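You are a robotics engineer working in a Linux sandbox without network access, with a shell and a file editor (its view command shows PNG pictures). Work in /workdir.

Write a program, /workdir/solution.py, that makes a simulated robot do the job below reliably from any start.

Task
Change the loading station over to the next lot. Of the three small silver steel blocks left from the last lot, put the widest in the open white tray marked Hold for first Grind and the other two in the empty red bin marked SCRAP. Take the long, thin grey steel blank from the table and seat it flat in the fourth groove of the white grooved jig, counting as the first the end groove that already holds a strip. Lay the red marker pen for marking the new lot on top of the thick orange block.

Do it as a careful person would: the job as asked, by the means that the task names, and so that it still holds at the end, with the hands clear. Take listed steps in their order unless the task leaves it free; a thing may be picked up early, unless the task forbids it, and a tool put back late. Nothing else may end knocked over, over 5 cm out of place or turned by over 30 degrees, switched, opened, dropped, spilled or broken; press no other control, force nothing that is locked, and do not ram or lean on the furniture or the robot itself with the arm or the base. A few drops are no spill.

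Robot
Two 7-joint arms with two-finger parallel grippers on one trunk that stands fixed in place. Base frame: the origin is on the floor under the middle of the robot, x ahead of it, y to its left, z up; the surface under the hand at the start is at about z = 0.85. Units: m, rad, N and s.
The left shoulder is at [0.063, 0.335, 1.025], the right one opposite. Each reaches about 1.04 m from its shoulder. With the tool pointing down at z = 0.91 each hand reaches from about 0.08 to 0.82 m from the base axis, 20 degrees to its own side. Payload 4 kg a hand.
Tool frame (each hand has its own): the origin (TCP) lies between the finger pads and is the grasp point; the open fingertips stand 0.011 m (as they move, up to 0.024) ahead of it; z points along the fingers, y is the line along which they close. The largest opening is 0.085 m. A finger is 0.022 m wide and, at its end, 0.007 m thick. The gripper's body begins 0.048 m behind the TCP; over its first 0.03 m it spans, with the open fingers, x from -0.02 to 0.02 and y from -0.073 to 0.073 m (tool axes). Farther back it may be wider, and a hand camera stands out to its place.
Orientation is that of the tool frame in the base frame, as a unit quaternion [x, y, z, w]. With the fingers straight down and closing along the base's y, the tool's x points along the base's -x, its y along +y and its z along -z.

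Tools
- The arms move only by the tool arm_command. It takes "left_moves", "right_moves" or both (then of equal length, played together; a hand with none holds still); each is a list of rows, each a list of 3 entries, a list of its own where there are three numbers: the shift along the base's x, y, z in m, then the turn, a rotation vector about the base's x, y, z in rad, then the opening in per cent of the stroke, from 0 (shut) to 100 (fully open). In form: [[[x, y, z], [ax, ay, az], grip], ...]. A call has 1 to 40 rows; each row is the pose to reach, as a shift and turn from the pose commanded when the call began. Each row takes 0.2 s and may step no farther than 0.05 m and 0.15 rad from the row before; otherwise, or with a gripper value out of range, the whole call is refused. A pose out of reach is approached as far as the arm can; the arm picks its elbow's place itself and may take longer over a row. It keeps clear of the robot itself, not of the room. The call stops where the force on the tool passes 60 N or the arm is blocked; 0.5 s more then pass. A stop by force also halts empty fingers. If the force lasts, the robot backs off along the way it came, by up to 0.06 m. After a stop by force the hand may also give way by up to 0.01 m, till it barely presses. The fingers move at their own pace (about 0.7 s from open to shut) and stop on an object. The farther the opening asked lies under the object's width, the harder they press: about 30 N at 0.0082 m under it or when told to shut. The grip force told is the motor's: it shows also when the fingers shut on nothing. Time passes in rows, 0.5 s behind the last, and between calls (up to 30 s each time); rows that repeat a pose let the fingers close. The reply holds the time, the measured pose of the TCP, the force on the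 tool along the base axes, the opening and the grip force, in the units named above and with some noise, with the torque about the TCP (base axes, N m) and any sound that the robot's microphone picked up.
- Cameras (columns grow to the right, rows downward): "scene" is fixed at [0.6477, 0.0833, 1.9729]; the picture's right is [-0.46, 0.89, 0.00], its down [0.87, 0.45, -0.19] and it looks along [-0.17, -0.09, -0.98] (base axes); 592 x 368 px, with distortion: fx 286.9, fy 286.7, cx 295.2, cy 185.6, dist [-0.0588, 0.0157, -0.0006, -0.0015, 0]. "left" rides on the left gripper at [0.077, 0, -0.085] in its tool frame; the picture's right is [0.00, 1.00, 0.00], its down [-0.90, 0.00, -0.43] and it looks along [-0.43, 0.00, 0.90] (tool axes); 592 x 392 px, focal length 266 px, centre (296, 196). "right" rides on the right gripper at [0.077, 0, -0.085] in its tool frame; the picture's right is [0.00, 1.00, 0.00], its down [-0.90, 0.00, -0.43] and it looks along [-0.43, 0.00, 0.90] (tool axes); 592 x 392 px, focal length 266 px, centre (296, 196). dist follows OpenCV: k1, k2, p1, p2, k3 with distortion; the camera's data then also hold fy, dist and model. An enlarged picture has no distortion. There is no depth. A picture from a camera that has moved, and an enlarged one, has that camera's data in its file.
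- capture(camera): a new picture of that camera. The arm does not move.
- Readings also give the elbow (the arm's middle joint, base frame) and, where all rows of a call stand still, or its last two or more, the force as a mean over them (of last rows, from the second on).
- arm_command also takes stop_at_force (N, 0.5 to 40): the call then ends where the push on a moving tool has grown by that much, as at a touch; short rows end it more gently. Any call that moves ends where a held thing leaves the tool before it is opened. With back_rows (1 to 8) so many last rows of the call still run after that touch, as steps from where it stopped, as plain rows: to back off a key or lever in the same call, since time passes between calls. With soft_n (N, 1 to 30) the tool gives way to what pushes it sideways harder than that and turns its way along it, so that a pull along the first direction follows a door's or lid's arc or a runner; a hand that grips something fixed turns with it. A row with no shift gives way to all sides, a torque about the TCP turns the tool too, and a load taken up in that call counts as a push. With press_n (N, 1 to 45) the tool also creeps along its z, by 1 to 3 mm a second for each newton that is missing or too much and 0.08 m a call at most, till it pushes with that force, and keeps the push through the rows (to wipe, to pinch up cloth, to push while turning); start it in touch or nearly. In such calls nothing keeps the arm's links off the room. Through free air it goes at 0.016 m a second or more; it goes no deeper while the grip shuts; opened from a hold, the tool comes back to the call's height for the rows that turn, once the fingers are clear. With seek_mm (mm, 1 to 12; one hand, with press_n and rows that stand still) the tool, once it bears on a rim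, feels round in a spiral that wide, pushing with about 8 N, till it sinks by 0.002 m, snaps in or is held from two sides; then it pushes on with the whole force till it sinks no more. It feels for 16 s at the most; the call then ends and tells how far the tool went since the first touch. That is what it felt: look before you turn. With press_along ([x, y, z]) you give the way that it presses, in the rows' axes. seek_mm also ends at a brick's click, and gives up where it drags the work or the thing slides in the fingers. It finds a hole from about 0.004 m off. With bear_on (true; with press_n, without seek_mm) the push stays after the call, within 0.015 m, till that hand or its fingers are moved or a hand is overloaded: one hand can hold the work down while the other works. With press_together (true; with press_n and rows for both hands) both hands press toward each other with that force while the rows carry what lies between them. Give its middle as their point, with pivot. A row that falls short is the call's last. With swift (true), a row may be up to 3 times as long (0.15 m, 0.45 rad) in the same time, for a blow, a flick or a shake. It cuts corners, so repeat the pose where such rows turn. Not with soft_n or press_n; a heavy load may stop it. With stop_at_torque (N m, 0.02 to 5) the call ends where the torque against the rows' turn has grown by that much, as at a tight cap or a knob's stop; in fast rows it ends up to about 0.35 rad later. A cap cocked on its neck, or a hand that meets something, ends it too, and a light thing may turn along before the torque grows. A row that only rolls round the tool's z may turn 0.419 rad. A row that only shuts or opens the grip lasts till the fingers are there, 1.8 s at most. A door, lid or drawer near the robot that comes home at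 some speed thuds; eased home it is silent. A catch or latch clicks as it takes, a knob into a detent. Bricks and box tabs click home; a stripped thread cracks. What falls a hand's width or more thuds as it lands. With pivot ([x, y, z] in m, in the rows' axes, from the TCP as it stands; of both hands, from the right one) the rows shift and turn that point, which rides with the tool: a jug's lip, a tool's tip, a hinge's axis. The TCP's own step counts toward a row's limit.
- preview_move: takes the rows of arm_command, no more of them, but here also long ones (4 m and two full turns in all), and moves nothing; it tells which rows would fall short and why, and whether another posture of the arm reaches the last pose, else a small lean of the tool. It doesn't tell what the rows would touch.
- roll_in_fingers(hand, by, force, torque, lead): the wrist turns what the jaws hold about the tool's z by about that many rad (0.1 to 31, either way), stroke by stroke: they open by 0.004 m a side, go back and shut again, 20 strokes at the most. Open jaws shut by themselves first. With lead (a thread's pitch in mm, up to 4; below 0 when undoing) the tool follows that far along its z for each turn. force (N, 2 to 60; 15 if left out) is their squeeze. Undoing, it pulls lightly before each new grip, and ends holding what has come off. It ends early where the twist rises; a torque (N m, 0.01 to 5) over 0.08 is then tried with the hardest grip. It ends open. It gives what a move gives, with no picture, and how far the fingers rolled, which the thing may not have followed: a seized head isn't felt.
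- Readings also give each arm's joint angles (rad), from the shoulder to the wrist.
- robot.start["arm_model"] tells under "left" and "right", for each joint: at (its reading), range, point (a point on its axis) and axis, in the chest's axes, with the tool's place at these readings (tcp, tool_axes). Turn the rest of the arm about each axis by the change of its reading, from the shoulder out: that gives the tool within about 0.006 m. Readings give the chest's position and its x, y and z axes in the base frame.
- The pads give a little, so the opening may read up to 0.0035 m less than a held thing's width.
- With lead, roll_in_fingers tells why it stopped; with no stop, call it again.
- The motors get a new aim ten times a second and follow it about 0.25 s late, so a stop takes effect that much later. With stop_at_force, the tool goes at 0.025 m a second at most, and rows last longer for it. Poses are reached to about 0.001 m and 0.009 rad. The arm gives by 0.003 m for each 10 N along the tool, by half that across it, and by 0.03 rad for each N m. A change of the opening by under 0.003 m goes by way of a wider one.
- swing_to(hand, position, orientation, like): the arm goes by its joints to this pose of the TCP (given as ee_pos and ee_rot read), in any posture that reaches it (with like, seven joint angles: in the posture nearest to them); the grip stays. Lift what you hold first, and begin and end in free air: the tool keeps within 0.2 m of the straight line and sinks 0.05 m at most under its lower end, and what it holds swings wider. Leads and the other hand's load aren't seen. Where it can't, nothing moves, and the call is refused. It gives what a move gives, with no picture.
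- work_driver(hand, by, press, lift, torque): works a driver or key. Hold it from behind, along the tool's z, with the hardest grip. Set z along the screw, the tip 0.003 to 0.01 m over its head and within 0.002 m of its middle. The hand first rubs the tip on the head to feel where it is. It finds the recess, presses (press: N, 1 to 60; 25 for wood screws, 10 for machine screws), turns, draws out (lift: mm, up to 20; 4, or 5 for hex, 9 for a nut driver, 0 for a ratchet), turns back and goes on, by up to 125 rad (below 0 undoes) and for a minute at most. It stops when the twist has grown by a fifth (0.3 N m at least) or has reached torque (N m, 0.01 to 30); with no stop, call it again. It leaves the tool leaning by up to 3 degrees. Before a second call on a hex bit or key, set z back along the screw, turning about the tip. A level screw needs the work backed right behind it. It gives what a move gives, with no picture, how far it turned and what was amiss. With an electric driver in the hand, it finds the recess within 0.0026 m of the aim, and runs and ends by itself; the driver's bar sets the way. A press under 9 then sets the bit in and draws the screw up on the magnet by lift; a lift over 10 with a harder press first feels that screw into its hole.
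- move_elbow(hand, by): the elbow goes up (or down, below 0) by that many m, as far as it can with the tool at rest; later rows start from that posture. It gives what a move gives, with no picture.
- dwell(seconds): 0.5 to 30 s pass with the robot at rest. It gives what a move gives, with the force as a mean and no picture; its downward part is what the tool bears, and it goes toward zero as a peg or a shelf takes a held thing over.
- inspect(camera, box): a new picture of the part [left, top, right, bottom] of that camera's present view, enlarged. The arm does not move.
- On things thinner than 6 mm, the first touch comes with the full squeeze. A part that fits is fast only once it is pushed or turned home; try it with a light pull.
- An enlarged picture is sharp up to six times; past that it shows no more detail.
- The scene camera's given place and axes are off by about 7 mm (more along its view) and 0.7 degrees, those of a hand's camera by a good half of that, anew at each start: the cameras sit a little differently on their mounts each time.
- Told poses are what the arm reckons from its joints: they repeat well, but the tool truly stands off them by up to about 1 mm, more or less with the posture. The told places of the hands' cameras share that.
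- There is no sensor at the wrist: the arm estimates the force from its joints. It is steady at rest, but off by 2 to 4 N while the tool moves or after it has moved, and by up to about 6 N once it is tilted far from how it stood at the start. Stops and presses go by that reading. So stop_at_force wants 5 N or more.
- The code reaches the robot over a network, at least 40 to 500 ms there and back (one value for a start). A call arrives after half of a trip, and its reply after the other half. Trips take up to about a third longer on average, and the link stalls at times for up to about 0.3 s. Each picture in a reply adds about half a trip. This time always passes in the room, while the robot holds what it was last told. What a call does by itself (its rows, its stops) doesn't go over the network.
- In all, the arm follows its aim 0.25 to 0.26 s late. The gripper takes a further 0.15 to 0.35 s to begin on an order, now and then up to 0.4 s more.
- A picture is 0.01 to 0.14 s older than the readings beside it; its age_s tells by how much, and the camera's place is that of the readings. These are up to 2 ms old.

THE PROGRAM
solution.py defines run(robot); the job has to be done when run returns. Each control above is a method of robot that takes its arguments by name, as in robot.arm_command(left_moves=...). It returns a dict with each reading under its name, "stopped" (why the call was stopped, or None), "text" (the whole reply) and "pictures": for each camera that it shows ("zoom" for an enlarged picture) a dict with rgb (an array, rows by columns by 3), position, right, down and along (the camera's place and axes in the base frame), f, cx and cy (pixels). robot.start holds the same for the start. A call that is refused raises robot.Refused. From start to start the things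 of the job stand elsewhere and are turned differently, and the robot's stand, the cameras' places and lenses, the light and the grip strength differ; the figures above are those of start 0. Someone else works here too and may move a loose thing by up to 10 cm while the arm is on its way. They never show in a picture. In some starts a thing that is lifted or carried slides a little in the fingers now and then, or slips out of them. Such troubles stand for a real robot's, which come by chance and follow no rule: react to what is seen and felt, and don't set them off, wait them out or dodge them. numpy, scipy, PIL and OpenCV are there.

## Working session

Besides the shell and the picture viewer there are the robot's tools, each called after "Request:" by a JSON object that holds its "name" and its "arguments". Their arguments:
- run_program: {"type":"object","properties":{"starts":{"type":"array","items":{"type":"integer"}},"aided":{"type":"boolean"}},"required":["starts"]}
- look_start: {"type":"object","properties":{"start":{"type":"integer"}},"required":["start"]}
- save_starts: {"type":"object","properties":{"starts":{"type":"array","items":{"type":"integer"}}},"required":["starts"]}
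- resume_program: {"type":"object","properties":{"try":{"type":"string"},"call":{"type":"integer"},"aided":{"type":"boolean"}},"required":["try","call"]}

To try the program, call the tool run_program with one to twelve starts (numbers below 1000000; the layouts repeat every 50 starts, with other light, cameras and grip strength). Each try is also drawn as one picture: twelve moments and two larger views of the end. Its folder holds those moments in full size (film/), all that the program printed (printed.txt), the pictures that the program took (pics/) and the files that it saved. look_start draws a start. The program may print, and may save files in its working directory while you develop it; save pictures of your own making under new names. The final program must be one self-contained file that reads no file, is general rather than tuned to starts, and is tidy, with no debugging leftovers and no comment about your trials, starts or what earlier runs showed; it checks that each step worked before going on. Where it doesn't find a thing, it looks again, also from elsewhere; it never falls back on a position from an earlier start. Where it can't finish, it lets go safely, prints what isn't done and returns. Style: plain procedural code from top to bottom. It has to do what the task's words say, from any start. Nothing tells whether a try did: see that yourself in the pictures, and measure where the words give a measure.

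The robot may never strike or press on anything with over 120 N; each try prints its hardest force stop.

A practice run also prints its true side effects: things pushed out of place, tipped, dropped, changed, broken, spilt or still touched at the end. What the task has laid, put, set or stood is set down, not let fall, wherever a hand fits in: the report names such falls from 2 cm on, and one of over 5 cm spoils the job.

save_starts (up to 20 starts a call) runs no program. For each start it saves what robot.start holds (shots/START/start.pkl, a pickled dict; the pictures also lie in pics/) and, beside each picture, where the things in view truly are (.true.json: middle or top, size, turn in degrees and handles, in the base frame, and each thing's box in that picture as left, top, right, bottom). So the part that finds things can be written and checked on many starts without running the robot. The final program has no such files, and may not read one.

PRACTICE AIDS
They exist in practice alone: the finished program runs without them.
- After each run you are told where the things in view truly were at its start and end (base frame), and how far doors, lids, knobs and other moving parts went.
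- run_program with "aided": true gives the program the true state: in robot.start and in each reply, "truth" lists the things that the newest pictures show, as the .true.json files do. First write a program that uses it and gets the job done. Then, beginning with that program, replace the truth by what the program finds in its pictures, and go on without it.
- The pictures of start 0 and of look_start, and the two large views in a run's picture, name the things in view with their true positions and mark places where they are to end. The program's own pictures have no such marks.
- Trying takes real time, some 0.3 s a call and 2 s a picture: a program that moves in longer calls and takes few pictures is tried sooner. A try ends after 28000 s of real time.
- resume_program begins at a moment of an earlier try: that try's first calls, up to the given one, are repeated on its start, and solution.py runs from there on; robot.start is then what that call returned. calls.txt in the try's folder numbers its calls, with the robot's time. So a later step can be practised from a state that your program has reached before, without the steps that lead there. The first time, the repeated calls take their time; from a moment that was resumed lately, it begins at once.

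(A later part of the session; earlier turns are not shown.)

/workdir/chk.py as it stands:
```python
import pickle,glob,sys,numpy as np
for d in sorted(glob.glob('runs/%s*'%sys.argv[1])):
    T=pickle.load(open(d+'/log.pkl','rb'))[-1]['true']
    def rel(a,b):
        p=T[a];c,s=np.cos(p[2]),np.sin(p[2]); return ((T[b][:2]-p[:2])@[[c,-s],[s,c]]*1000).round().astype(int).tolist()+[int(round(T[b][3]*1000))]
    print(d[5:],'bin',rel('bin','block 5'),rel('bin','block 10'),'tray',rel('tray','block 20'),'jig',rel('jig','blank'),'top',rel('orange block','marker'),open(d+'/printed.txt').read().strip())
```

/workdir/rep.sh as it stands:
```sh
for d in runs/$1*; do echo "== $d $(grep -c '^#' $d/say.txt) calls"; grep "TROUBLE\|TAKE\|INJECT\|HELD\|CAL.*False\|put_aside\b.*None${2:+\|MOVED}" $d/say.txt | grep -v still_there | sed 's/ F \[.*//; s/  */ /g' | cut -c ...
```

Request:
{"name": "run_program", "arguments": {"starts": [41,43,5040,5041,5042,5043,5044,5045,5046,5047,5048,5049], "aided": true}}

```text
start 41: the program ran to its end; ended at 318 s after 146 calls; force stops 0; side effects: none; picture: runs/063_start41/film.png
truly, at the start (base frame, m): gauge block middle [0.368, -0.11, 0.854], turned -164.0 degrees; scrap bin middle [0.766, -0.197, 0.909], turned 172.0 degrees; gauge block middle [0.348, -0.155, 0.854], turned 114.0 degrees; gauge block middle [0.649, 0.219, 0.854], turned 174.0 degrees; parts tray middle [0.824, 0.282, 0.876], turned -90.0 degrees; steel blank middle [0.56, 0.132, 0.851], turned -179.0 degrees; fourth jig groove top [0.536, -0.136, 0.9], turned -90.0 degrees; marker pen middle [0.468, 0.218, 0.859], turned 14.0 degrees; stop block middle [0.559, 0.041, 0.875], turned -90.0 degrees; ground strip middle [0.536, -0.029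, 0.902], turned 0.0 degrees; loading jig middle [0.536, -0.155, 0.878], turned -90.0 degrees
truly, at the end (base frame, m): scrap bin middle [0.766, -0.197, 0.909], turned 172.0 degrees; gauge block middle [0.751, -0.253, 0.869], turned 173.0 degrees; gauge block middle [0.823, 0.28, 0.858], turned 179.0 degrees; parts tray middle [0.824, 0.282, 0.876], turned -90.0 degrees; steel blank middle [0.537, -0.136, 0.902], turned 0.0 degrees; fourth jig groove top [0.536, -0.136, 0.9], turned -90.0 degrees; marker pen middle [0.558, 0.048, 0.909], turned 0.0 degrees; stop block middle [0.559, 0.041, 0.875], turned -90.0 degrees; acrylic frame middle [0.468, -0.612, 0.854], turned -92.0 degrees; microfibre cloth middle [0.491, 0.619, 0.853], its own corners [[0.317, 0.78, 0.853], [0.332, 0.456, 0.854], [0.655, 0.465, 0.853], [0.64, 0.788, 0.855]], 100% lying open; plastic guide middle [0.47, -0.545, 0.86], turned -92.0 degrees; plastic spacer middle [0.466, -0.492, 0.86], turned -91.0 degrees; plastic spacer middle [0.456, -0.484, 0.862], turned -94.0 degrees; plastic spacer middle [0.457, -0.484, 0.86], turned -91.0 degrees; plastic spacer middle [0.465, -0.477, 0.86], turned -91.0 degrees; plastic spacer middle [0.46, -0.469, 0.86], turned -91.0 degrees
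truly, parts that move: line two start button slides from 0 (shut) to 4 (open) mm: -0 at the start, -0 to -0 on the way, -0 at the end; line two direction switch turns from -45 (shut) to 45 (open) degrees: 0 at the start, 0 to 0 on the way, 0 at the end

start 43: the program ran to its end; ended at 616 s after 240 calls; force stops 1, the hardest at 60 N; side effects: none; picture: runs/063_start43/film.png
truly, at the start (base frame, m): gauge block middle [0.342, -0.224, 0.854], turned 179.0 degrees; scrap bin middle [0.66, -0.311, 0.907], turned 0.0 degrees; gauge block middle [0.298, -0.439, 0.854], turned 178.0 degrees; gauge block middle [0.55, 0.1, 0.854], turned 0.0 degrees; parts tray middle [0.733, 0.189, 0.876], turned 167.0 degrees; steel blank middle [0.336, -0.08, 0.851], turned -81.0 degrees; fourth jig groove top [0.486, -0.236, 0.9], turned -90.0 degrees; marker pen middle [0.352, 0.062, 0.859], turned -150.0 degrees; stop block middle [0.509, -0.059, 0.875], turned -90.0 degrees; loading jig middle [0.486, -0.255, 0.878], turned -90.0 degrees; ground strip middle [0.486, -0.129, 0.902], turned 0.0 degrees; plastic guide middle [0.42, -0.543, 0.86], turned -91.0 degrees; plastic spacer middle [0.408, -0.561, 0.86], turned -91.0 degrees; plastic spacer middle [0.418, -0.569, 0.862], turned -94.0 degrees; plastic spacer middle [0.41, -0.569, 0.86], turned -91.0 degrees; plastic spacer middle [0.415, -0.577, 0.86], turned -91.0 degrees
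truly, at the end (base frame, m): gauge block middle [0.66, -0.351, 0.858], turned 0.0 degrees; scrap bin middle [0.66, -0.311, 0.907], turned 0.0 degrees; gauge block middle [0.66, -0.311, 0.858], turned 180.0 degrees; gauge block middle [0.694, 0.197, 0.858], turned 77.0 degrees; parts tray middle [0.733, 0.189, 0.876], turned 167.0 degrees; steel blank middle [0.487, -0.236, 0.902], turned 0.0 degrees; fourth jig groove top [0.486, -0.236, 0.9], turned -90.0 degrees; marker pen middle [0.515, -0.021, 0.908], turned 167.0 degrees; stop block middle [0.511, -0.031, 0.875], turned -104.0 degrees; plastic guide middle [0.42, -0.645, 0.86], turned -92.0 degrees; plastic spacer middle [0.406, -0.584, 0.862], turned -94.0 degrees; plastic spacer middle [0.416, -0.592, 0.86], turned -91.0 degrees; plastic spacer middle [0.407, -0.584, 0.86], turned -91.0 degrees; plastic spacer middle [0.415, -0.577, 0.86], turned -91.0 degrees; acrylic frame middle [0.418, -0.712, 0.854], turned -92.0 degrees; plastic spacer middle [0.418, -0.569, 0.862], turned -94.0 degrees
truly, parts that move: line two start button slides from 0 (shut) to 4 (open) mm: -0 at the start, -0 to -0 on the way, -0 at the end; line two direction switch turns from -45 (shut) to 45 (open) degrees: 0 at the start, 0 to 0 on the way, 0 at the end

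start 5040: the program ran to its end; ended at 320 s after 141 calls; force stops 0; side effects: none; picture: runs/063_start5040/film.png
truly, at the start (base frame, m): gauge block middle [0.286, -0.088, 0.854], turned 71.0 degrees; scrap bin middle [0.66, -0.261, 0.907], turned 0.0 degrees; gauge block middle [0.28, -0.156, 0.854], turned -14.0 degrees; gauge block middle [0.558, 0.172, 0.854], turned -76.0 degrees; parts tray middle [0.774, 0.232, 0.876], turned -90.0 degrees; steel blank middle [0.36, -0.142, 0.851], turned 92.0 degrees; fourth jig groove top [0.486, -0.186, 0.9], turned -90.0 degrees; marker pen middle [0.441, 0.205, 0.859], turned 37.0 degrees; stop block middle [0.509, -0.009, 0.875], turned -90.0 degrees; ground strip middle [0.486, -0.08, 0.902], turned 0.0 degrees; loading jig middle [0.486, -0.206, 0.878], turned -90.0 degrees
truly, at the end (base frame, m): gauge block middle [0.661, -0.265, 0.858], turned -1.0 degrees; scrap bin middle [0.66, -0.261, 0.907], turned 0.0 degrees; gauge block middle [0.66, -0.305, 0.858], turned 179.0 degrees; gauge block middle [0.745, 0.232, 0.858], turned 0.0 degrees; parts tray middle [0.774, 0.232, 0.876], turned -90.0 degrees; steel blank middle [0.487, -0.187, 0.902], turned -180.0 degrees; fourth jig groove top [0.486, -0.186, 0.9], turned -90.0 degrees; marker pen middle [0.506, -0.003, 0.909], turned 0.0 degrees; stop block middle [0.509, -0.009, 0.875], turned -90.0 degrees; acrylic frame middle [0.418, -0.662, 0.854], turned -92.0 degrees; plastic guide middle [0.42, -0.595, 0.86], turned -92.0 degrees; plastic spacer middle [0.416, -0.542, 0.86], turned -91.0 degrees; plastic spacer middle [0.406, -0.534, 0.862], turned -95.0 degrees; microfibre cloth middle [0.441, 0.569, 0.853], its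 own corners [[0.267, 0.73, 0.853], [0.282, 0.406, 0.854], [0.605, 0.415, 0.853], [0.59, 0.738, 0.855]], 100% lying open; plastic spacer middle [0.407, -0.534, 0.86], turned -91.0 degrees; plastic spacer middle [0.415, -0.527, 0.86], turned -91.0 degrees
truly, parts that move: line two start button slides from 0 (shut) to 4 (open) mm: -0 at the start, -0 to -0 on the way, -0 at the end; line two direction switch turns from -45 (shut) to 45 (open) degrees: 0 at the start, 0 to 0 on the way, 0 at the end

start 5041: the program ran to its end; ended at 447 s after 182 calls; force stops 0; side effects: none; picture: runs/063_start5041/film.png
truly, at the start (base frame, m): gauge block middle [0.368, -0.11, 0.854], turned -165.0 degrees; scrap bin middle [0.766, -0.197, 0.909], turned 172.0 degrees; gauge block middle [0.348, -0.155, 0.854], turned 113.0 degrees; gauge block middle [0.649, 0.219, 0.854], turned 174.0 degrees; parts tray middle [0.824, 0.282, 0.876], turned -90.0 degrees; steel blank middle [0.56, 0.132, 0.851], turned -179.0 degrees; fourth jig groove top [0.536, -0.136, 0.9], turned -90.0 degrees; marker pen middle [0.468, 0.218, 0.859], turned 14.0 degrees; stop block middle [0.559, 0.041, 0.875], turned -90.0 degrees; loading jig middle [0.536, -0.156, 0.878], turned -90.0 degrees; ground strip middle [0.536, -0.03, 0.902], turned 0.0 degrees; plastic guide middle [0.47, -0.443, 0.86], turned -91.0 degrees
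truly, at the end (base frame, m): scrap bin middle [0.766, -0.197, 0.909], turned 172.0 degrees; gauge block middle [0.747, -0.255, 0.869], turned 172.0 degrees; gauge block middle [0.823, 0.283, 0.858], turned 180.0 degrees; parts tray middle [0.824, 0.282, 0.876], turned -90.0 degrees; steel blank middle [0.536, -0.136, 0.902], turned -180.0 degrees; fourth jig groove top [0.536, -0.136, 0.9], turned -90.0 degrees; marker pen middle [0.559, 0.05, 0.909], turned 1.0 degrees; stop block middle [0.559, 0.041, 0.875], turned -90.0 degrees; acrylic frame middle [0.468, -0.612, 0.854], turned -92.0 degrees; microfibre cloth middle [0.491, 0.619, 0.853], its own corners [[0.317, 0.78, 0.853], [0.332, 0.456, 0.854], [0.655, 0.465, 0.853], [0.64, 0.788, 0.855]], 100% lying open; plastic guide middle [0.47, -0.545, 0.86], turned -92.0 degrees; plastic spacer middle [0.466, -0.492, 0.86], turned -91.0 degrees; plastic spacer middle [0.456, -0.484, 0.862], turned -95.0 degrees; plastic spacer middle [0.457, -0.484, 0.86], turned -91.0 degrees; plastic spacer middle [0.465, -0.477, 0.86], turned -91.0 degrees; plastic spacer middle [0.46, -0.469, 0.86], turned -91.0 degrees
truly, parts that move: line two start button slides from 0 (shut) to 4 (open) mm: -0 at the start, -0 to -0 on the way, -0 at the end; line two direction switch turns from -45 (shut) to 45 (open) degrees: 0 at the start, 0 to 0 on the way, 0 at the end

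start 5042: the program ran to its end; ended at 336 s after 140 calls; force stops 0; side effects: none; picture: runs/063_start5042/film.png
truly, at the start (base frame, m): gauge block middle [0.232, -0.095, 0.854], turned -142.0 degrees; scrap bin middle [0.671, -0.273, 0.909], turned -176.0 degrees; gauge block middle [0.232, -0.251, 0.854], turned -143.0 degrees; gauge block middle [0.514, 0.199, 0.854], turned -161.0 degrees; parts tray middle [0.724, 0.232, 0.876], turned -90.0 degrees; steel blank middle [0.277, 0.144, 0.851], turned -109.0 degrees; fourth jig groove top [0.436, -0.186, 0.9], turned -90.0 degrees; marker pen middle [0.39, 0.183, 0.859], turned 155.0 degrees; stop block middle [0.459, -0.009, 0.875], turned -90.0 degrees; ground strip middle [0.436, -0.08, 0.902], turned 0.0 degrees; loading jig middle [0.436, -0.206, 0.878], turned -90.0 degrees
truly, at the end (base frame, m): gauge block middle [0.663, -0.211, 0.86], turned 173.0 degrees; scrap bin middle [0.671, -0.273, 0.909], turned -176.0 degrees; gauge block middle [0.675, -0.249, 0.86], turned -6.0 degrees; gauge block middle [0.702, 0.231, 0.858], turned 0.0 degrees; parts tray middle [0.724, 0.232, 0.876], turned -90.0 degrees; steel blank middle [0.437, -0.185, 0.902], turned 180.0 degrees; fourth jig groove top [0.436, -0.186, 0.9], turned -90.0 degrees; marker pen middle [0.458, 0.001, 0.909], turned -180.0 degrees; stop block middle [0.459, -0.009, 0.875], turned -90.0 degrees; acrylic frame middle [0.368, -0.662, 0.854], turned -92.0 degrees; plastic guide middle [0.37, -0.595, 0.86], turned -92.0 degrees; microfibre cloth middle [0.391, 0.569, 0.853], its own corners [[0.217, 0.73, 0.853], [0.232, 0.406, 0.854], [0.555, 0.415, 0.853], [0.54, 0.738, 0.855]], 100% lying open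; plastic spacer middle [0.366, -0.542, 0.86], turned -91.0 degrees; plastic spacer middle [0.356, -0.534, 0.862], turned -95.0 degrees; plastic spacer middle [0.357, -0.534, 0.86], turned -91.0 degrees; plastic spacer middle [0.365, -0.527, 0.86], turned -91.0 degrees
truly, parts that move: line two start button slides from 0 (shut) to 4 (open) mm: -0 at the start, -0 to -0 on the way, -0 at the end; line two direction switch turns from -45 (shut) to 45 (open) degrees: 0 at the start, 0 to 0 on the way, 0 at the end

start 5043: the program ran to its end; ended at 320 s after 139 calls; force stops 0; side effects: none; picture: runs/063_start5043/film.png
truly, at the start (base frame, m): gauge block middle [0.342, -0.224, 0.854], turned 179.0 degrees; scrap bin middle [0.66, -0.311, 0.907], turned 0.0 degrees; gauge block middle [0.298, -0.439, 0.854], turned 177.0 degrees; gauge block middle [0.55, 0.1, 0.854], turned 0.0 degrees; parts tray middle [0.733, 0.189, 0.876], turned 167.0 degrees; steel blank middle [0.336, -0.08, 0.851], turned -81.0 degrees; fourth jig groove top [0.486, -0.236, 0.9], turned -90.0 degrees; marker pen middle [0.352, 0.062, 0.859], turned -150.0 degrees; stop block middle [0.509, -0.059, 0.875], turned -90.0 degrees; loading jig middle [0.486, -0.256, 0.878], turned -90.0 degrees; ground strip middle [0.486, -0.13, 0.902], turned 0.0 degrees; plastic guide middle [0.42, -0.543, 0.86], turned -91.0 degrees; plastic spacer middle [0.407, -0.561, 0.86], turned -91.0 degrees; plastic spacer middle [0.418, -0.569, 0.862], turned -95.0 degrees; plastic spacer middle [0.41, -0.569, 0.86], turned -91.0 degrees; plastic spacer middle [0.415, -0.577, 0.86], turned -91.0 degrees
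truly, at the end (base frame, m): gauge block middle [0.662, -0.351, 0.858], turned 0.0 degrees; scrap bin middle [0.66, -0.311, 0.907], turned 0.0 degrees; gauge block middle [0.661, -0.311, 0.858], turned 180.0 degrees; gauge block middle [0.694, 0.196, 0.858], turned 77.0 degrees; parts tray middle [0.733, 0.189, 0.876], turned 167.0 degrees; steel blank middle [0.487, -0.236, 0.902], turned 0.0 degrees; fourth jig groove top [0.486, -0.236, 0.9], turned -90.0 degrees; marker pen middle [0.509, -0.048, 0.909], turned 180.0 degrees; stop block middle [0.509, -0.059, 0.875], turned -90.0 degrees; plastic guide middle [0.42, -0.645, 0.86], turned -92.0 degrees; plastic spacer middle [0.406, -0.584, 0.862], turned -95.0 degrees; plastic spacer middle [0.416, -0.592, 0.86], turned -91.0 degrees; plastic spacer middle [0.407, -0.584, 0.86], turned -91.0 degrees; plastic spacer middle [0.415, -0.577, 0.86], turned -91.0 degrees; acrylic frame middle [0.418, -0.712, 0.854], turned -92.0 degrees; plastic spacer middle [0.418, -0.569, 0.862], turned -95.0 degrees
truly, parts that move: line two start button slides from 0 (shut) to 4 (open) mm: -0 at the start, -0 to -0 on the way, -0 at the end; line two direction switch turns from -45 (shut) to 45 (open) degrees: 0 at the start, 0 to 0 on the way, 0 at the end

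start 5044: the program ran to its end; ended at 308 s after 141 calls; force stops 0; side effects: none; picture: runs/063_start5044/film.png
truly, at the start (base frame, m): gauge block middle [0.344, -0.199, 0.854], turned 149.0 degrees; scrap bin middle [0.727, -0.287, 0.907], turned 0.0 degrees; gauge block middle [0.342, -0.337, 0.854], turned 94.0 degrees; gauge block middle [0.651, 0.157, 0.854], turned -146.0 degrees; parts tray middle [0.814, 0.197, 0.876], turned -108.0 degrees; steel blank middle [0.433, 0.026, 0.851], turned 8.0 degrees; fourth jig groove top [0.536, -0.236, 0.9], turned -90.0 degrees; marker pen middle [0.355, 0.112, 0.859], turned 40.0 degrees; stop block middle [0.559, -0.059, 0.875], turned -90.0 degrees; loading jig middle [0.536, -0.255, 0.878], turned -90.0 degrees; ground strip middle [0.536, -0.129, 0.902], turned 0.0 degrees; plastic guide middle [0.47, -0.543, 0.86], turned -91.0 degrees; plastic spacer middle [0.458, -0.561, 0.86], turned -91.0 degrees; plastic spacer middle [0.46, -0.569, 0.86], turned -91.0 degrees; plastic spacer middle [0.468, -0.569, 0.862], turned -94.0 degrees
truly, at the end (base frame, m): gauge block middle [0.728, -0.287, 0.858], turned 180.0 degrees; scrap bin middle [0.727, -0.287, 0.907], turned 0.0 degrees; gauge block middle [0.734, -0.247, 0.858], turned 168.0 degrees; gauge block middle [0.805, 0.2, 0.858], turned -107.0 degrees; parts tray middle [0.814, 0.197, 0.876], turned -108.0 degrees; steel blank middle [0.537, -0.235, 0.902], turned 0.0 degrees; fourth jig groove top [0.536, -0.236, 0.9], turned -90.0 degrees; marker pen middle [0.56, -0.051, 0.909], turned 0.0 degrees; stop block middle [0.559, -0.059, 0.875], turned -90.0 degrees; plastic guide middle [0.47, -0.645, 0.86], turned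 -92.0 degrees; plastic spacer middle [0.456, -0.584, 0.862], turned -94.0 degrees; plastic spacer middle [0.457, -0.584, 0.86], turned -91.0 degrees; plastic spacer middle [0.466, -0.592, 0.86], turned -91.0 degrees; plastic spacer middle [0.465, -0.577, 0.86], turned -91.0 degrees; plastic spacer middle [0.46, -0.569, 0.86], turned -91.0 degrees; acrylic frame middle [0.468, -0.712, 0.854], turned -92.0 degrees
truly, parts that move: line two start button slides from 0 (shut) to 4 (open) mm: -0 at the start, -0 to -0 on the way, -0 at the end; line two direction switch turns from -45 (shut) to 45 (open) degrees: 0 at the start, 0 to 0 on the way, 0 at the end

start 5045: the program ran to its end; ended at 372 s after 157 calls; force stops 0; side effects: none; picture: runs/063_start5045/film.png
truly, at the start (base frame, m): gauge block middle [0.304, -0.182, 0.854], turned 82.0 degrees; scrap bin middle [0.61, -0.261, 0.907], turned 0.0 degrees; gauge block middle [0.263, -0.235, 0.854], turned -131.0 degrees; gauge block middle [0.496, 0.192, 0.854], turned 7.0 degrees; parts tray middle [0.669, 0.227, 0.876], turned 7.0 degrees; steel blank middle [0.27, 0.01, 0.851], turned 0.0 degrees; fourth jig groove top [0.436, -0.186, 0.9], turned -90.0 degrees; marker pen middle [0.322, 0.199, 0.859], turned -87.0 degrees; stop block middle [0.459, -0.009, 0.875], turned -90.0 degrees; loading jig middle [0.436, -0.205, 0.878], turned -90.0 degrees; ground strip middle [0.436, -0.079, 0.902], turned 0.0 degrees; plastic guide middle [0.37, -0.493, 0.86], turned -91.0 degrees; line two start button middle [0.773, -0.232, 0.982], slid to -0.0 (shut 0.0, open 0.004); plastic spacer middle [0.358, -0.511, 0.86], turned -91.0 degrees; plastic spacer middle [0.368, -0.519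, 0.862], turned -94.0 degrees; plastic spacer middle [0.36, -0.519, 0.86], turned -91.0 degrees
truly, at the end (base frame, m): gauge block middle [0.616, -0.263, 0.858], turned 90.0 degrees; scrap bin middle [0.61, -0.261, 0.907], turned 0.0 degrees; gauge block middle [0.609, -0.303, 0.858], turned 179.0 degrees; gauge block middle [0.67, 0.226, 0.858], turned 97.0 degrees; parts tray middle [0.669, 0.227, 0.876], turned 7.0 degrees; steel blank middle [0.437, -0.185, 0.902], turned 0.0 degrees; fourth jig groove top [0.436, -0.186, 0.9], turned -90.0 degrees; marker pen middle [0.461, -0.004, 0.909], turned 0.0 degrees; stop block middle [0.459, -0.009, 0.875], turned -90.0 degrees; acrylic frame middle [0.368, -0.662, 0.854], turned -92.0 degrees; plastic guide middle [0.37, -0.595, 0.86], turned -92.0 degrees; microfibre cloth middle [0.391, 0.569, 0.853], its own corners [[0.217, 0.73, 0.853], [0.232, 0.406, 0.854], [0.555, 0.415, 0.853], [0.54, 0.738, 0.855]], 100% lying open; plastic spacer middle [0.366, -0.542, 0.86], turned -91.0 degrees; plastic spacer middle [0.356, -0.534, 0.862], turned -94.0 degrees; plastic spacer middle [0.357, -0.534, 0.86], turned -91.0 degrees; plastic spacer middle [0.365, -0.527, 0.86], turned -91.0 degrees
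truly, parts that move: line two start button slides from 0 (shut) to 4 (open) mm: -0 at the start, -0 to -0 on the way, -0 at the end; line two direction switch turns from -45 (shut) to 45 (open) degrees: 0 at the start, 0 to 0 on the way, 0 at the end

start 5046: the program ran to its end; ended at 337 s after 142 calls; force stops 0; side effects: none; picture: runs/063_start5046/film.png
truly, at the start (base frame, m): gauge block middle [0.356, -0.16, 0.854], turned -24.0 degrees; scrap bin middle [0.66, -0.261, 0.907], turned 0.0 degrees; gauge block middle [0.305, -0.237, 0.854], turned 136.0 degrees; gauge block middle [0.569, 0.141, 0.854], turned 107.0 degrees; parts tray middle [0.781, 0.265, 0.876], turned 87.0 degrees; steel blank middle [0.285, -0.018, 0.851], turned -100.0 degrees; fourth jig groove top [0.486, -0.186, 0.9], turned -90.0 degrees; marker pen middle [0.39, 0.199, 0.859], turned -73.0 degrees; stop block middle [0.509, -0.009, 0.875], turned -90.0 degrees; loading jig middle [0.486, -0.205, 0.878], turned -90.0 degrees; ground strip middle [0.486, -0.079, 0.902], turned 0.0 degrees; plastic guide middle [0.42, -0.493, 0.86], turned -91.0 degrees; line two start button middle [0.823, -0.232, 0.982], slid to -0.0 (shut 0.0, open 0.004); plastic spacer middle [0.408, -0.511, 0.86], turned -91.0 degrees; plastic spacer middle [0.418, -0.519, 0.862], turned -94.0 degrees
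truly, at the end (base frame, m): gauge block middle [0.673, -0.263, 0.858], turned -11.0 degrees; scrap bin middle [0.66, -0.261, 0.907], turned 0.0 degrees; gauge block middle [0.661, -0.302, 0.858], turned 0.0 degrees; gauge block middle [0.774, 0.266, 0.858], turned 87.0 degrees; parts tray middle [0.781, 0.265, 0.876], turned 87.0 degrees; steel blank middle [0.487, -0.186, 0.902], turned 180.0 degrees; fourth jig groove top [0.486, -0.186, 0.9], turned -90.0 degrees; marker pen middle [0.511, -0.001, 0.909], turned -1.0 degrees; stop block middle [0.509, -0.009, 0.875], turned -90.0 degrees; acrylic frame middle [0.418, -0.662, 0.854], turned -92.0 degrees; plastic guide middle [0.42, -0.595, 0.86], turned -92.0 degrees; plastic spacer middle [0.416, -0.542, 0.86], turned -91.0 degrees; plastic spacer middle [0.406, -0.534, 0.862], turned -94.0 degrees; microfibre cloth middle [0.441, 0.569, 0.853], its own corners [[0.267, 0.73, 0.853], [0.282, 0.406, 0.854], [0.605, 0.415, 0.853], [0.59, 0.738, 0.855]], 100% lying open; plastic spacer middle [0.407, -0.534, 0.86], turned -91.0 degrees; plastic spacer middle [0.415, -0.527, 0.86], turned -91.0 degrees
truly, parts that move: line two start button slides from 0 (shut) to 4 (open) mm: -0 at the start, -0 to -0 on the way, -0 at the end; line two direction switch turns from -45 (shut) to 45 (open) degrees: 0 at the start, 0 to 0 on the way, 0 at the end

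start 5047: the program ran to its end; ended at 326 s after 142 calls; force stops 0; side effects: none; picture: runs/063_start5047/film.png
truly, at the start (base frame, m): gauge block middle [0.268, -0.143, 0.854], turned -136.0 degrees; scrap bin middle [0.61, -0.261, 0.907], turned 0.0 degrees; gauge block middle [0.27, -0.246, 0.854], turned 3.0 degrees; gauge block middle [0.532, 0.176, 0.854], turned 106.0 degrees; parts tray middle [0.742, 0.204, 0.876], turned 89.0 degrees; steel blank middle [0.228, 0.142, 0.851], turned -113.0 degrees; fourth jig groove top [0.436, -0.186, 0.9], turned -90.0 degrees; marker pen middle [0.377, 0.136, 0.859], turned -152.0 degrees; stop block middle [0.459, -0.009, 0.875], turned -90.0 degrees; ground strip middle [0.436, -0.08, 0.902], turned 0.0 degrees; loading jig middle [0.436, -0.206, 0.878], turned -90.0 degrees
truly, at the end (base frame, m): gauge block middle [0.611, -0.303, 0.858], turned 180.0 degrees; scrap bin middle [0.61, -0.261, 0.907], turned 0.0 degrees; gauge block middle [0.603, -0.203, 0.858], turned -1.0 degrees; gauge block middle [0.702, 0.225, 0.858], turned 179.0 degrees; parts tray middle [0.742, 0.204, 0.876], turned 89.0 degrees; steel blank middle [0.437, -0.185, 0.902], turned 180.0 degrees; fourth jig groove top [0.436, -0.186, 0.9], turned -90.0 degrees; marker pen middle [0.457, 0.001, 0.909], turned 179.0 degrees; stop block middle [0.459, -0.009, 0.875], turned -90.0 degrees; acrylic frame middle [0.368, -0.662, 0.854], turned -92.0 degrees; plastic guide middle [0.37, -0.595, 0.86], turned -92.0 degrees; microfibre cloth middle [0.391, 0.569, 0.853], its own corners [[0.217, 0.73, 0.853], [0.232, 0.406, 0.854], [0.555, 0.415, 0.853], [0.54, 0.738, 0.855]], 100% lying open; plastic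 spacer middle [0.366, -0.542, 0.86], turned -91.0 degrees; plastic spacer middle [0.356, -0.534, 0.862], turned -95.0 degrees; plastic spacer middle [0.357, -0.534, 0.86], turned -91.0 degrees; plastic spacer middle [0.365, -0.527, 0.86], turned -91.0 degrees
truly, parts that move: line two start button slides from 0 (shut) to 4 (open) mm: -0 at the start, -0 to -0 on the way, -0 at the end; line two direction switch turns from -45 (shut) to 45 (open) degrees: 0 at the start, 0 to 0 on the way, 0 at the end

start 5048: the program ran to its end; ended at 326 s after 143 calls; force stops 0; side effects: none; picture: runs/063_start5048/film.png
truly, at the start (base frame, m): gauge block middle [0.244, -0.194, 0.854], turned 1.0 degrees; scrap bin middle [0.61, -0.311, 0.907], turned 0.0 degrees; gauge block middle [0.251, -0.362, 0.854], turned -121.0 degrees; gauge block middle [0.486, 0.129, 0.854], turned -11.0 degrees; parts tray middle [0.734, 0.21, 0.876], turned 84.0 degrees; steel blank middle [0.218, -0.078, 0.851], turned 97.0 degrees; fourth jig groove top [0.436, -0.236, 0.9], turned -90.0 degrees; marker pen middle [0.305, 0.089, 0.859], turned -172.0 degrees; stop block middle [0.459, -0.059, 0.875], turned -90.0 degrees; loading jig middle [0.436, -0.256, 0.878], turned -90.0 degrees; ground strip middle [0.436, -0.13, 0.902], turned 0.0 degrees; line two start button middle [0.773, -0.282, 0.982], slid to -0.0 (shut 0.0, open 0.004); plastic guide middle [0.37, -0.543, 0.86], turned -91.0 degrees; plastic spacer middle [0.357, -0.561, 0.86], turned -91.0 degrees; plastic spacer middle [0.368, -0.569, 0.862], turned -95.0 degrees; plastic spacer middle [0.36, -0.569, 0.86], turned -91.0 degrees
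truly, at the end (base frame, m): gauge block middle [0.607, -0.353, 0.858], turned 179.0 degrees; scrap bin middle [0.61, -0.311, 0.907], turned 0.0 degrees; gauge block middle [0.616, -0.314, 0.858], turned -11.0 degrees; gauge block middle [0.696, 0.215, 0.858], turned -6.0 degrees; parts tray middle [0.734, 0.21, 0.876], turned 84.0 degrees; steel blank middle [0.437, -0.236, 0.902], turned 0.0 degrees; fourth jig groove top [0.436, -0.236, 0.9], turned -90.0 degrees; marker pen middle [0.458, -0.05, 0.909], turned -180.0 degrees; stop block middle [0.459, -0.059, 0.875], turned -90.0 degrees; plastic guide middle [0.37, -0.645, 0.86], turned -92.0 degrees; plastic spacer middle [0.366, -0.592, 0.86], turned -91.0 degrees; plastic spacer middle [0.356, -0.584, 0.862], turned -95.0 degrees; plastic spacer middle [0.357, -0.584, 0.86], turned -91.0 degrees; acrylic frame middle [0.368, -0.712, 0.854], turned -92.0 degrees; plastic spacer middle [0.365, -0.577, 0.86], turned -91.0 degrees; plastic spacer middle [0.368, -0.569, 0.862], turned -95.0 degrees
truly, parts that move: line two start button slides from 0 (shut) to 4 (open) mm: -0 at the start, -0 to -0 on the way, -0 at the end; line two direction switch turns from -45 (shut) to 45 (open) degrees: 0 at the start, 0 to 0 on the way, 0 at the end

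start 5049: the program ran to its end; ended at 400 s after 141 calls; force stops 0; side effects: none; picture: runs/063_start5049/film.png
truly, at the start (base frame, m): gauge block middle [0.294, -0.271, 0.854], turned -111.0 degrees; scrap bin middle [0.656, -0.316, 0.909], turned -10.0 degrees; gauge block middle [0.288, -0.424, 0.854], turned 173.0 degrees; gauge block middle [0.544, 0.097, 0.854], turned -170.0 degrees; parts tray middle [0.683, 0.183, 0.876], turned -88.0 degrees; steel blank middle [0.292, -0.089, 0.851], turned 104.0 degrees; fourth jig groove top [0.436, -0.236, 0.9], turned -90.0 degrees; marker pen middle [0.275, 0.069, 0.859], turned -15.0 degrees; stop block middle [0.459, -0.059, 0.875], turned -90.0 degrees; loading jig middle [0.436, -0.256, 0.878], turned -90.0 degrees; ground strip middle [0.436, -0.13, 0.902], turned 0.0 degrees; plastic guide middle [0.37, -0.543, 0.86], turned -91.0 degrees; plastic spacer middle [0.357, -0.561, 0.86], turned -91.0 degrees; plastic spacer middle [0.368, -0.569, 0.862], turned -95.0 degrees; plastic spacer middle [0.36, -0.569, 0.86], turned -91.0 degrees; plastic spacer middle [0.365, -0.577, 0.86], turned -91.0 degrees
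truly, at the end (base frame, m): scrap bin middle [0.656, -0.316, 0.909], turned -10.0 degrees; gauge block middle [0.684, 0.182, 0.858], turned -178.0 degrees; parts tray middle [0.683, 0.183, 0.876], turned -88.0 degrees; steel blank middle [0.437, -0.236, 0.902], turned 180.0 degrees; fourth jig groove top [0.436, -0.236, 0.9], turned -90.0 degrees; marker pen middle [0.459, -0.05, 0.909], turned 0.0 degrees; stop block middle [0.459, -0.059, 0.875], turned -90.0 degrees; plastic guide middle [0.37, -0.645, 0.86], turned -92.0 degrees; plastic spacer middle [0.366, -0.592, 0.86], turned -91.0 degrees; plastic spacer middle [0.356, -0.584, 0.862], turned -95.0 degrees; plastic spacer middle [0.357, -0.584, 0.86], turned -91.0 degrees; plastic spacer middle [0.365, -0.577, 0.86], turned -91.0 degrees; plastic spacer middle [0.368, -0.569, 0.862], turned -95.0 degrees; acrylic frame middle [0.368, -0.712, 0.854], turned -92.0 degrees; plastic spacer middle [0.36, -0.569, 0.86], turned -91.0 degrees; plastic spacer middle [0.357, -0.561, 0.86], turned -91.0 degrees
truly, parts that move: line two start button slides from 0 (shut) to 4 (open) mm: -0 at the start, -0 to -0 on the way, -0 at the end; line one start button slides from 0 (shut) to 4 (open) mm: -0 at the start, -0 to -0 on the way, -0 at the end; line two direction switch turns from -45 (shut) to 45 (open) degrees: 0 at the start, 0 to 0 on the way, 0 at the end; line one direction switch turns from -45 (shut) to 45 (open) degrees: 0 at the start, 0 to 0 on the way, 0 at the end
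```

```bash
cd /workdir; python chk.py 063; ./rep.sh 063 1 | grep -v "TAKE.*table\|HELD"
```

```text
063_start41 bin [60, -10, 855] [58, -7, 864] tray [2, -1, 854] jig [1, 0, 901] top [-1, 7, 900] 
063_start43 bin [-40, 0, 854] [0, 0, 854] tray [40, 1, 854] jig [1, 0, 901] top [1, 11, 894] 
063_start5040 bin [-4, -1, 854] [-44, 0, 854] tray [0, -29, 854] jig [1, -1, 901] top [-3, 6, 900] 
063_start5041 bin [61, -9, 855] [60, -11, 863] tray [-1, -1, 854] jig [0, 0, 901] top [0, 9, 900] 
063_start5042 bin [-62, -4, 855] [-24, 6, 855] tray [1, -22, 854] jig [1, 1, 901] top [-1, 10, 900] 
063_start5043 bin [-40, -2, 854] [0, -1, 854] tray [40, 2, 854] jig [1, 0, 901] top [0, 11, 900] 
063_start5044 bin [0, -1, 854] [40, -7, 854] tray [0, -9, 854] jig [1, 1, 901] top [1, 8, 900] 
063_start5045 bin [-2, -6, 854] [-42, 1, 854] tray [1, -1, 854] jig [1, 1, 901] top [2, 5, 897] 
063_start5046 bin [-2, -13, 854] [-41, -1, 854] tray [1, 7, 854] jig [1, 0, 901] top [2, 8, 900] 
063_start5047 bin [-42, -1, 854] [58, 7, 854] tray [20, 40, 854] jig [1, 1, 901] top [-2, 10, 900] 
063_start5048 bin [-42, 3, 854] [-3, -6, 854] tray [1, 38, 854] jig [1, 0, 901] top [-1, 9, 900] 
063_start5049 bin [21, 5, 855] [61, 10, 855] tray [1, 1, 854] jig [1, 0, 901] top [0, 9, 900] 
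== runs/063_start41 145 calls
== runs/063_start43 239 calls
 TROUBLE RuntimeError('it slipped out of the fingers')
 MOVED marker [ 0.352 0.062 -2.618] [ 0.471 -0.017 2.915]
 MOVED marker [ 0.471 -0.017 2.915] [ 0.474 -0.007 2.758]
 MOVED orange block [ 0.509 -0.059 0. ] [ 0.51 -0.048 -0.07 ]
 TROUBLE RuntimeError('the right hand did not get through: stopped in row 4 (right hand): the force on the tool passed its limit at 60 N (the readings
 MOVED marker [ 0.474 -0.007 2.758] [0.488 0.021 2.688]
 MOVED orange block [ 0.51 -0.049 -0.07 ] [ 0.51 -0.037 -0.192]
 MOVED marker [0.488 0.021 2.688] [0.48 0.036 2.705]
 MOVED marker [0.48 0.036 2.705] [0.489 0.04 2.688]
 MOVED orange block [ 0.51 -0.037 -0.192] [ 0.511 -0.031 -0.244]
 MOVED marker [0.489 0.04 2.688] [0.499 0.045 2.688]
 MOVED marker [0.499 0.045 2.688] [0.505 0.059 2.688]
== runs/063_start5040 140 calls
 MOVED blank [ 0.36 -0.142 1.606] [ 0.334 -0.127 1.606]
== runs/063_start5041 181 calls
 TROUBLE RuntimeError('it slipped out of the fingers')
 TAKE blank jig [ 0.506 -0.151 3.054] true [ 0.506 -0.15 -0.087 0.906 0.908 0. ]
 RESULT put_aside None
 TROUBLE RuntimeError('the hand cannot get at its place')
== runs/063_start5042 139 calls
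== runs/063_start5043 138 calls
== runs/063_start5044 140 calls
== runs/063_start5045 156 calls
 TROUBLE RuntimeError('it slipped out of the fingers')
 MOVED marker [ 0.322 0.199 -1.518] [ 0.387 0.088 -0.855]
== runs/063_start5046 141 calls
== runs/063_start5047 141 calls
== runs/063_start5048 142 calls
== runs/063_start5049 140 calls
```

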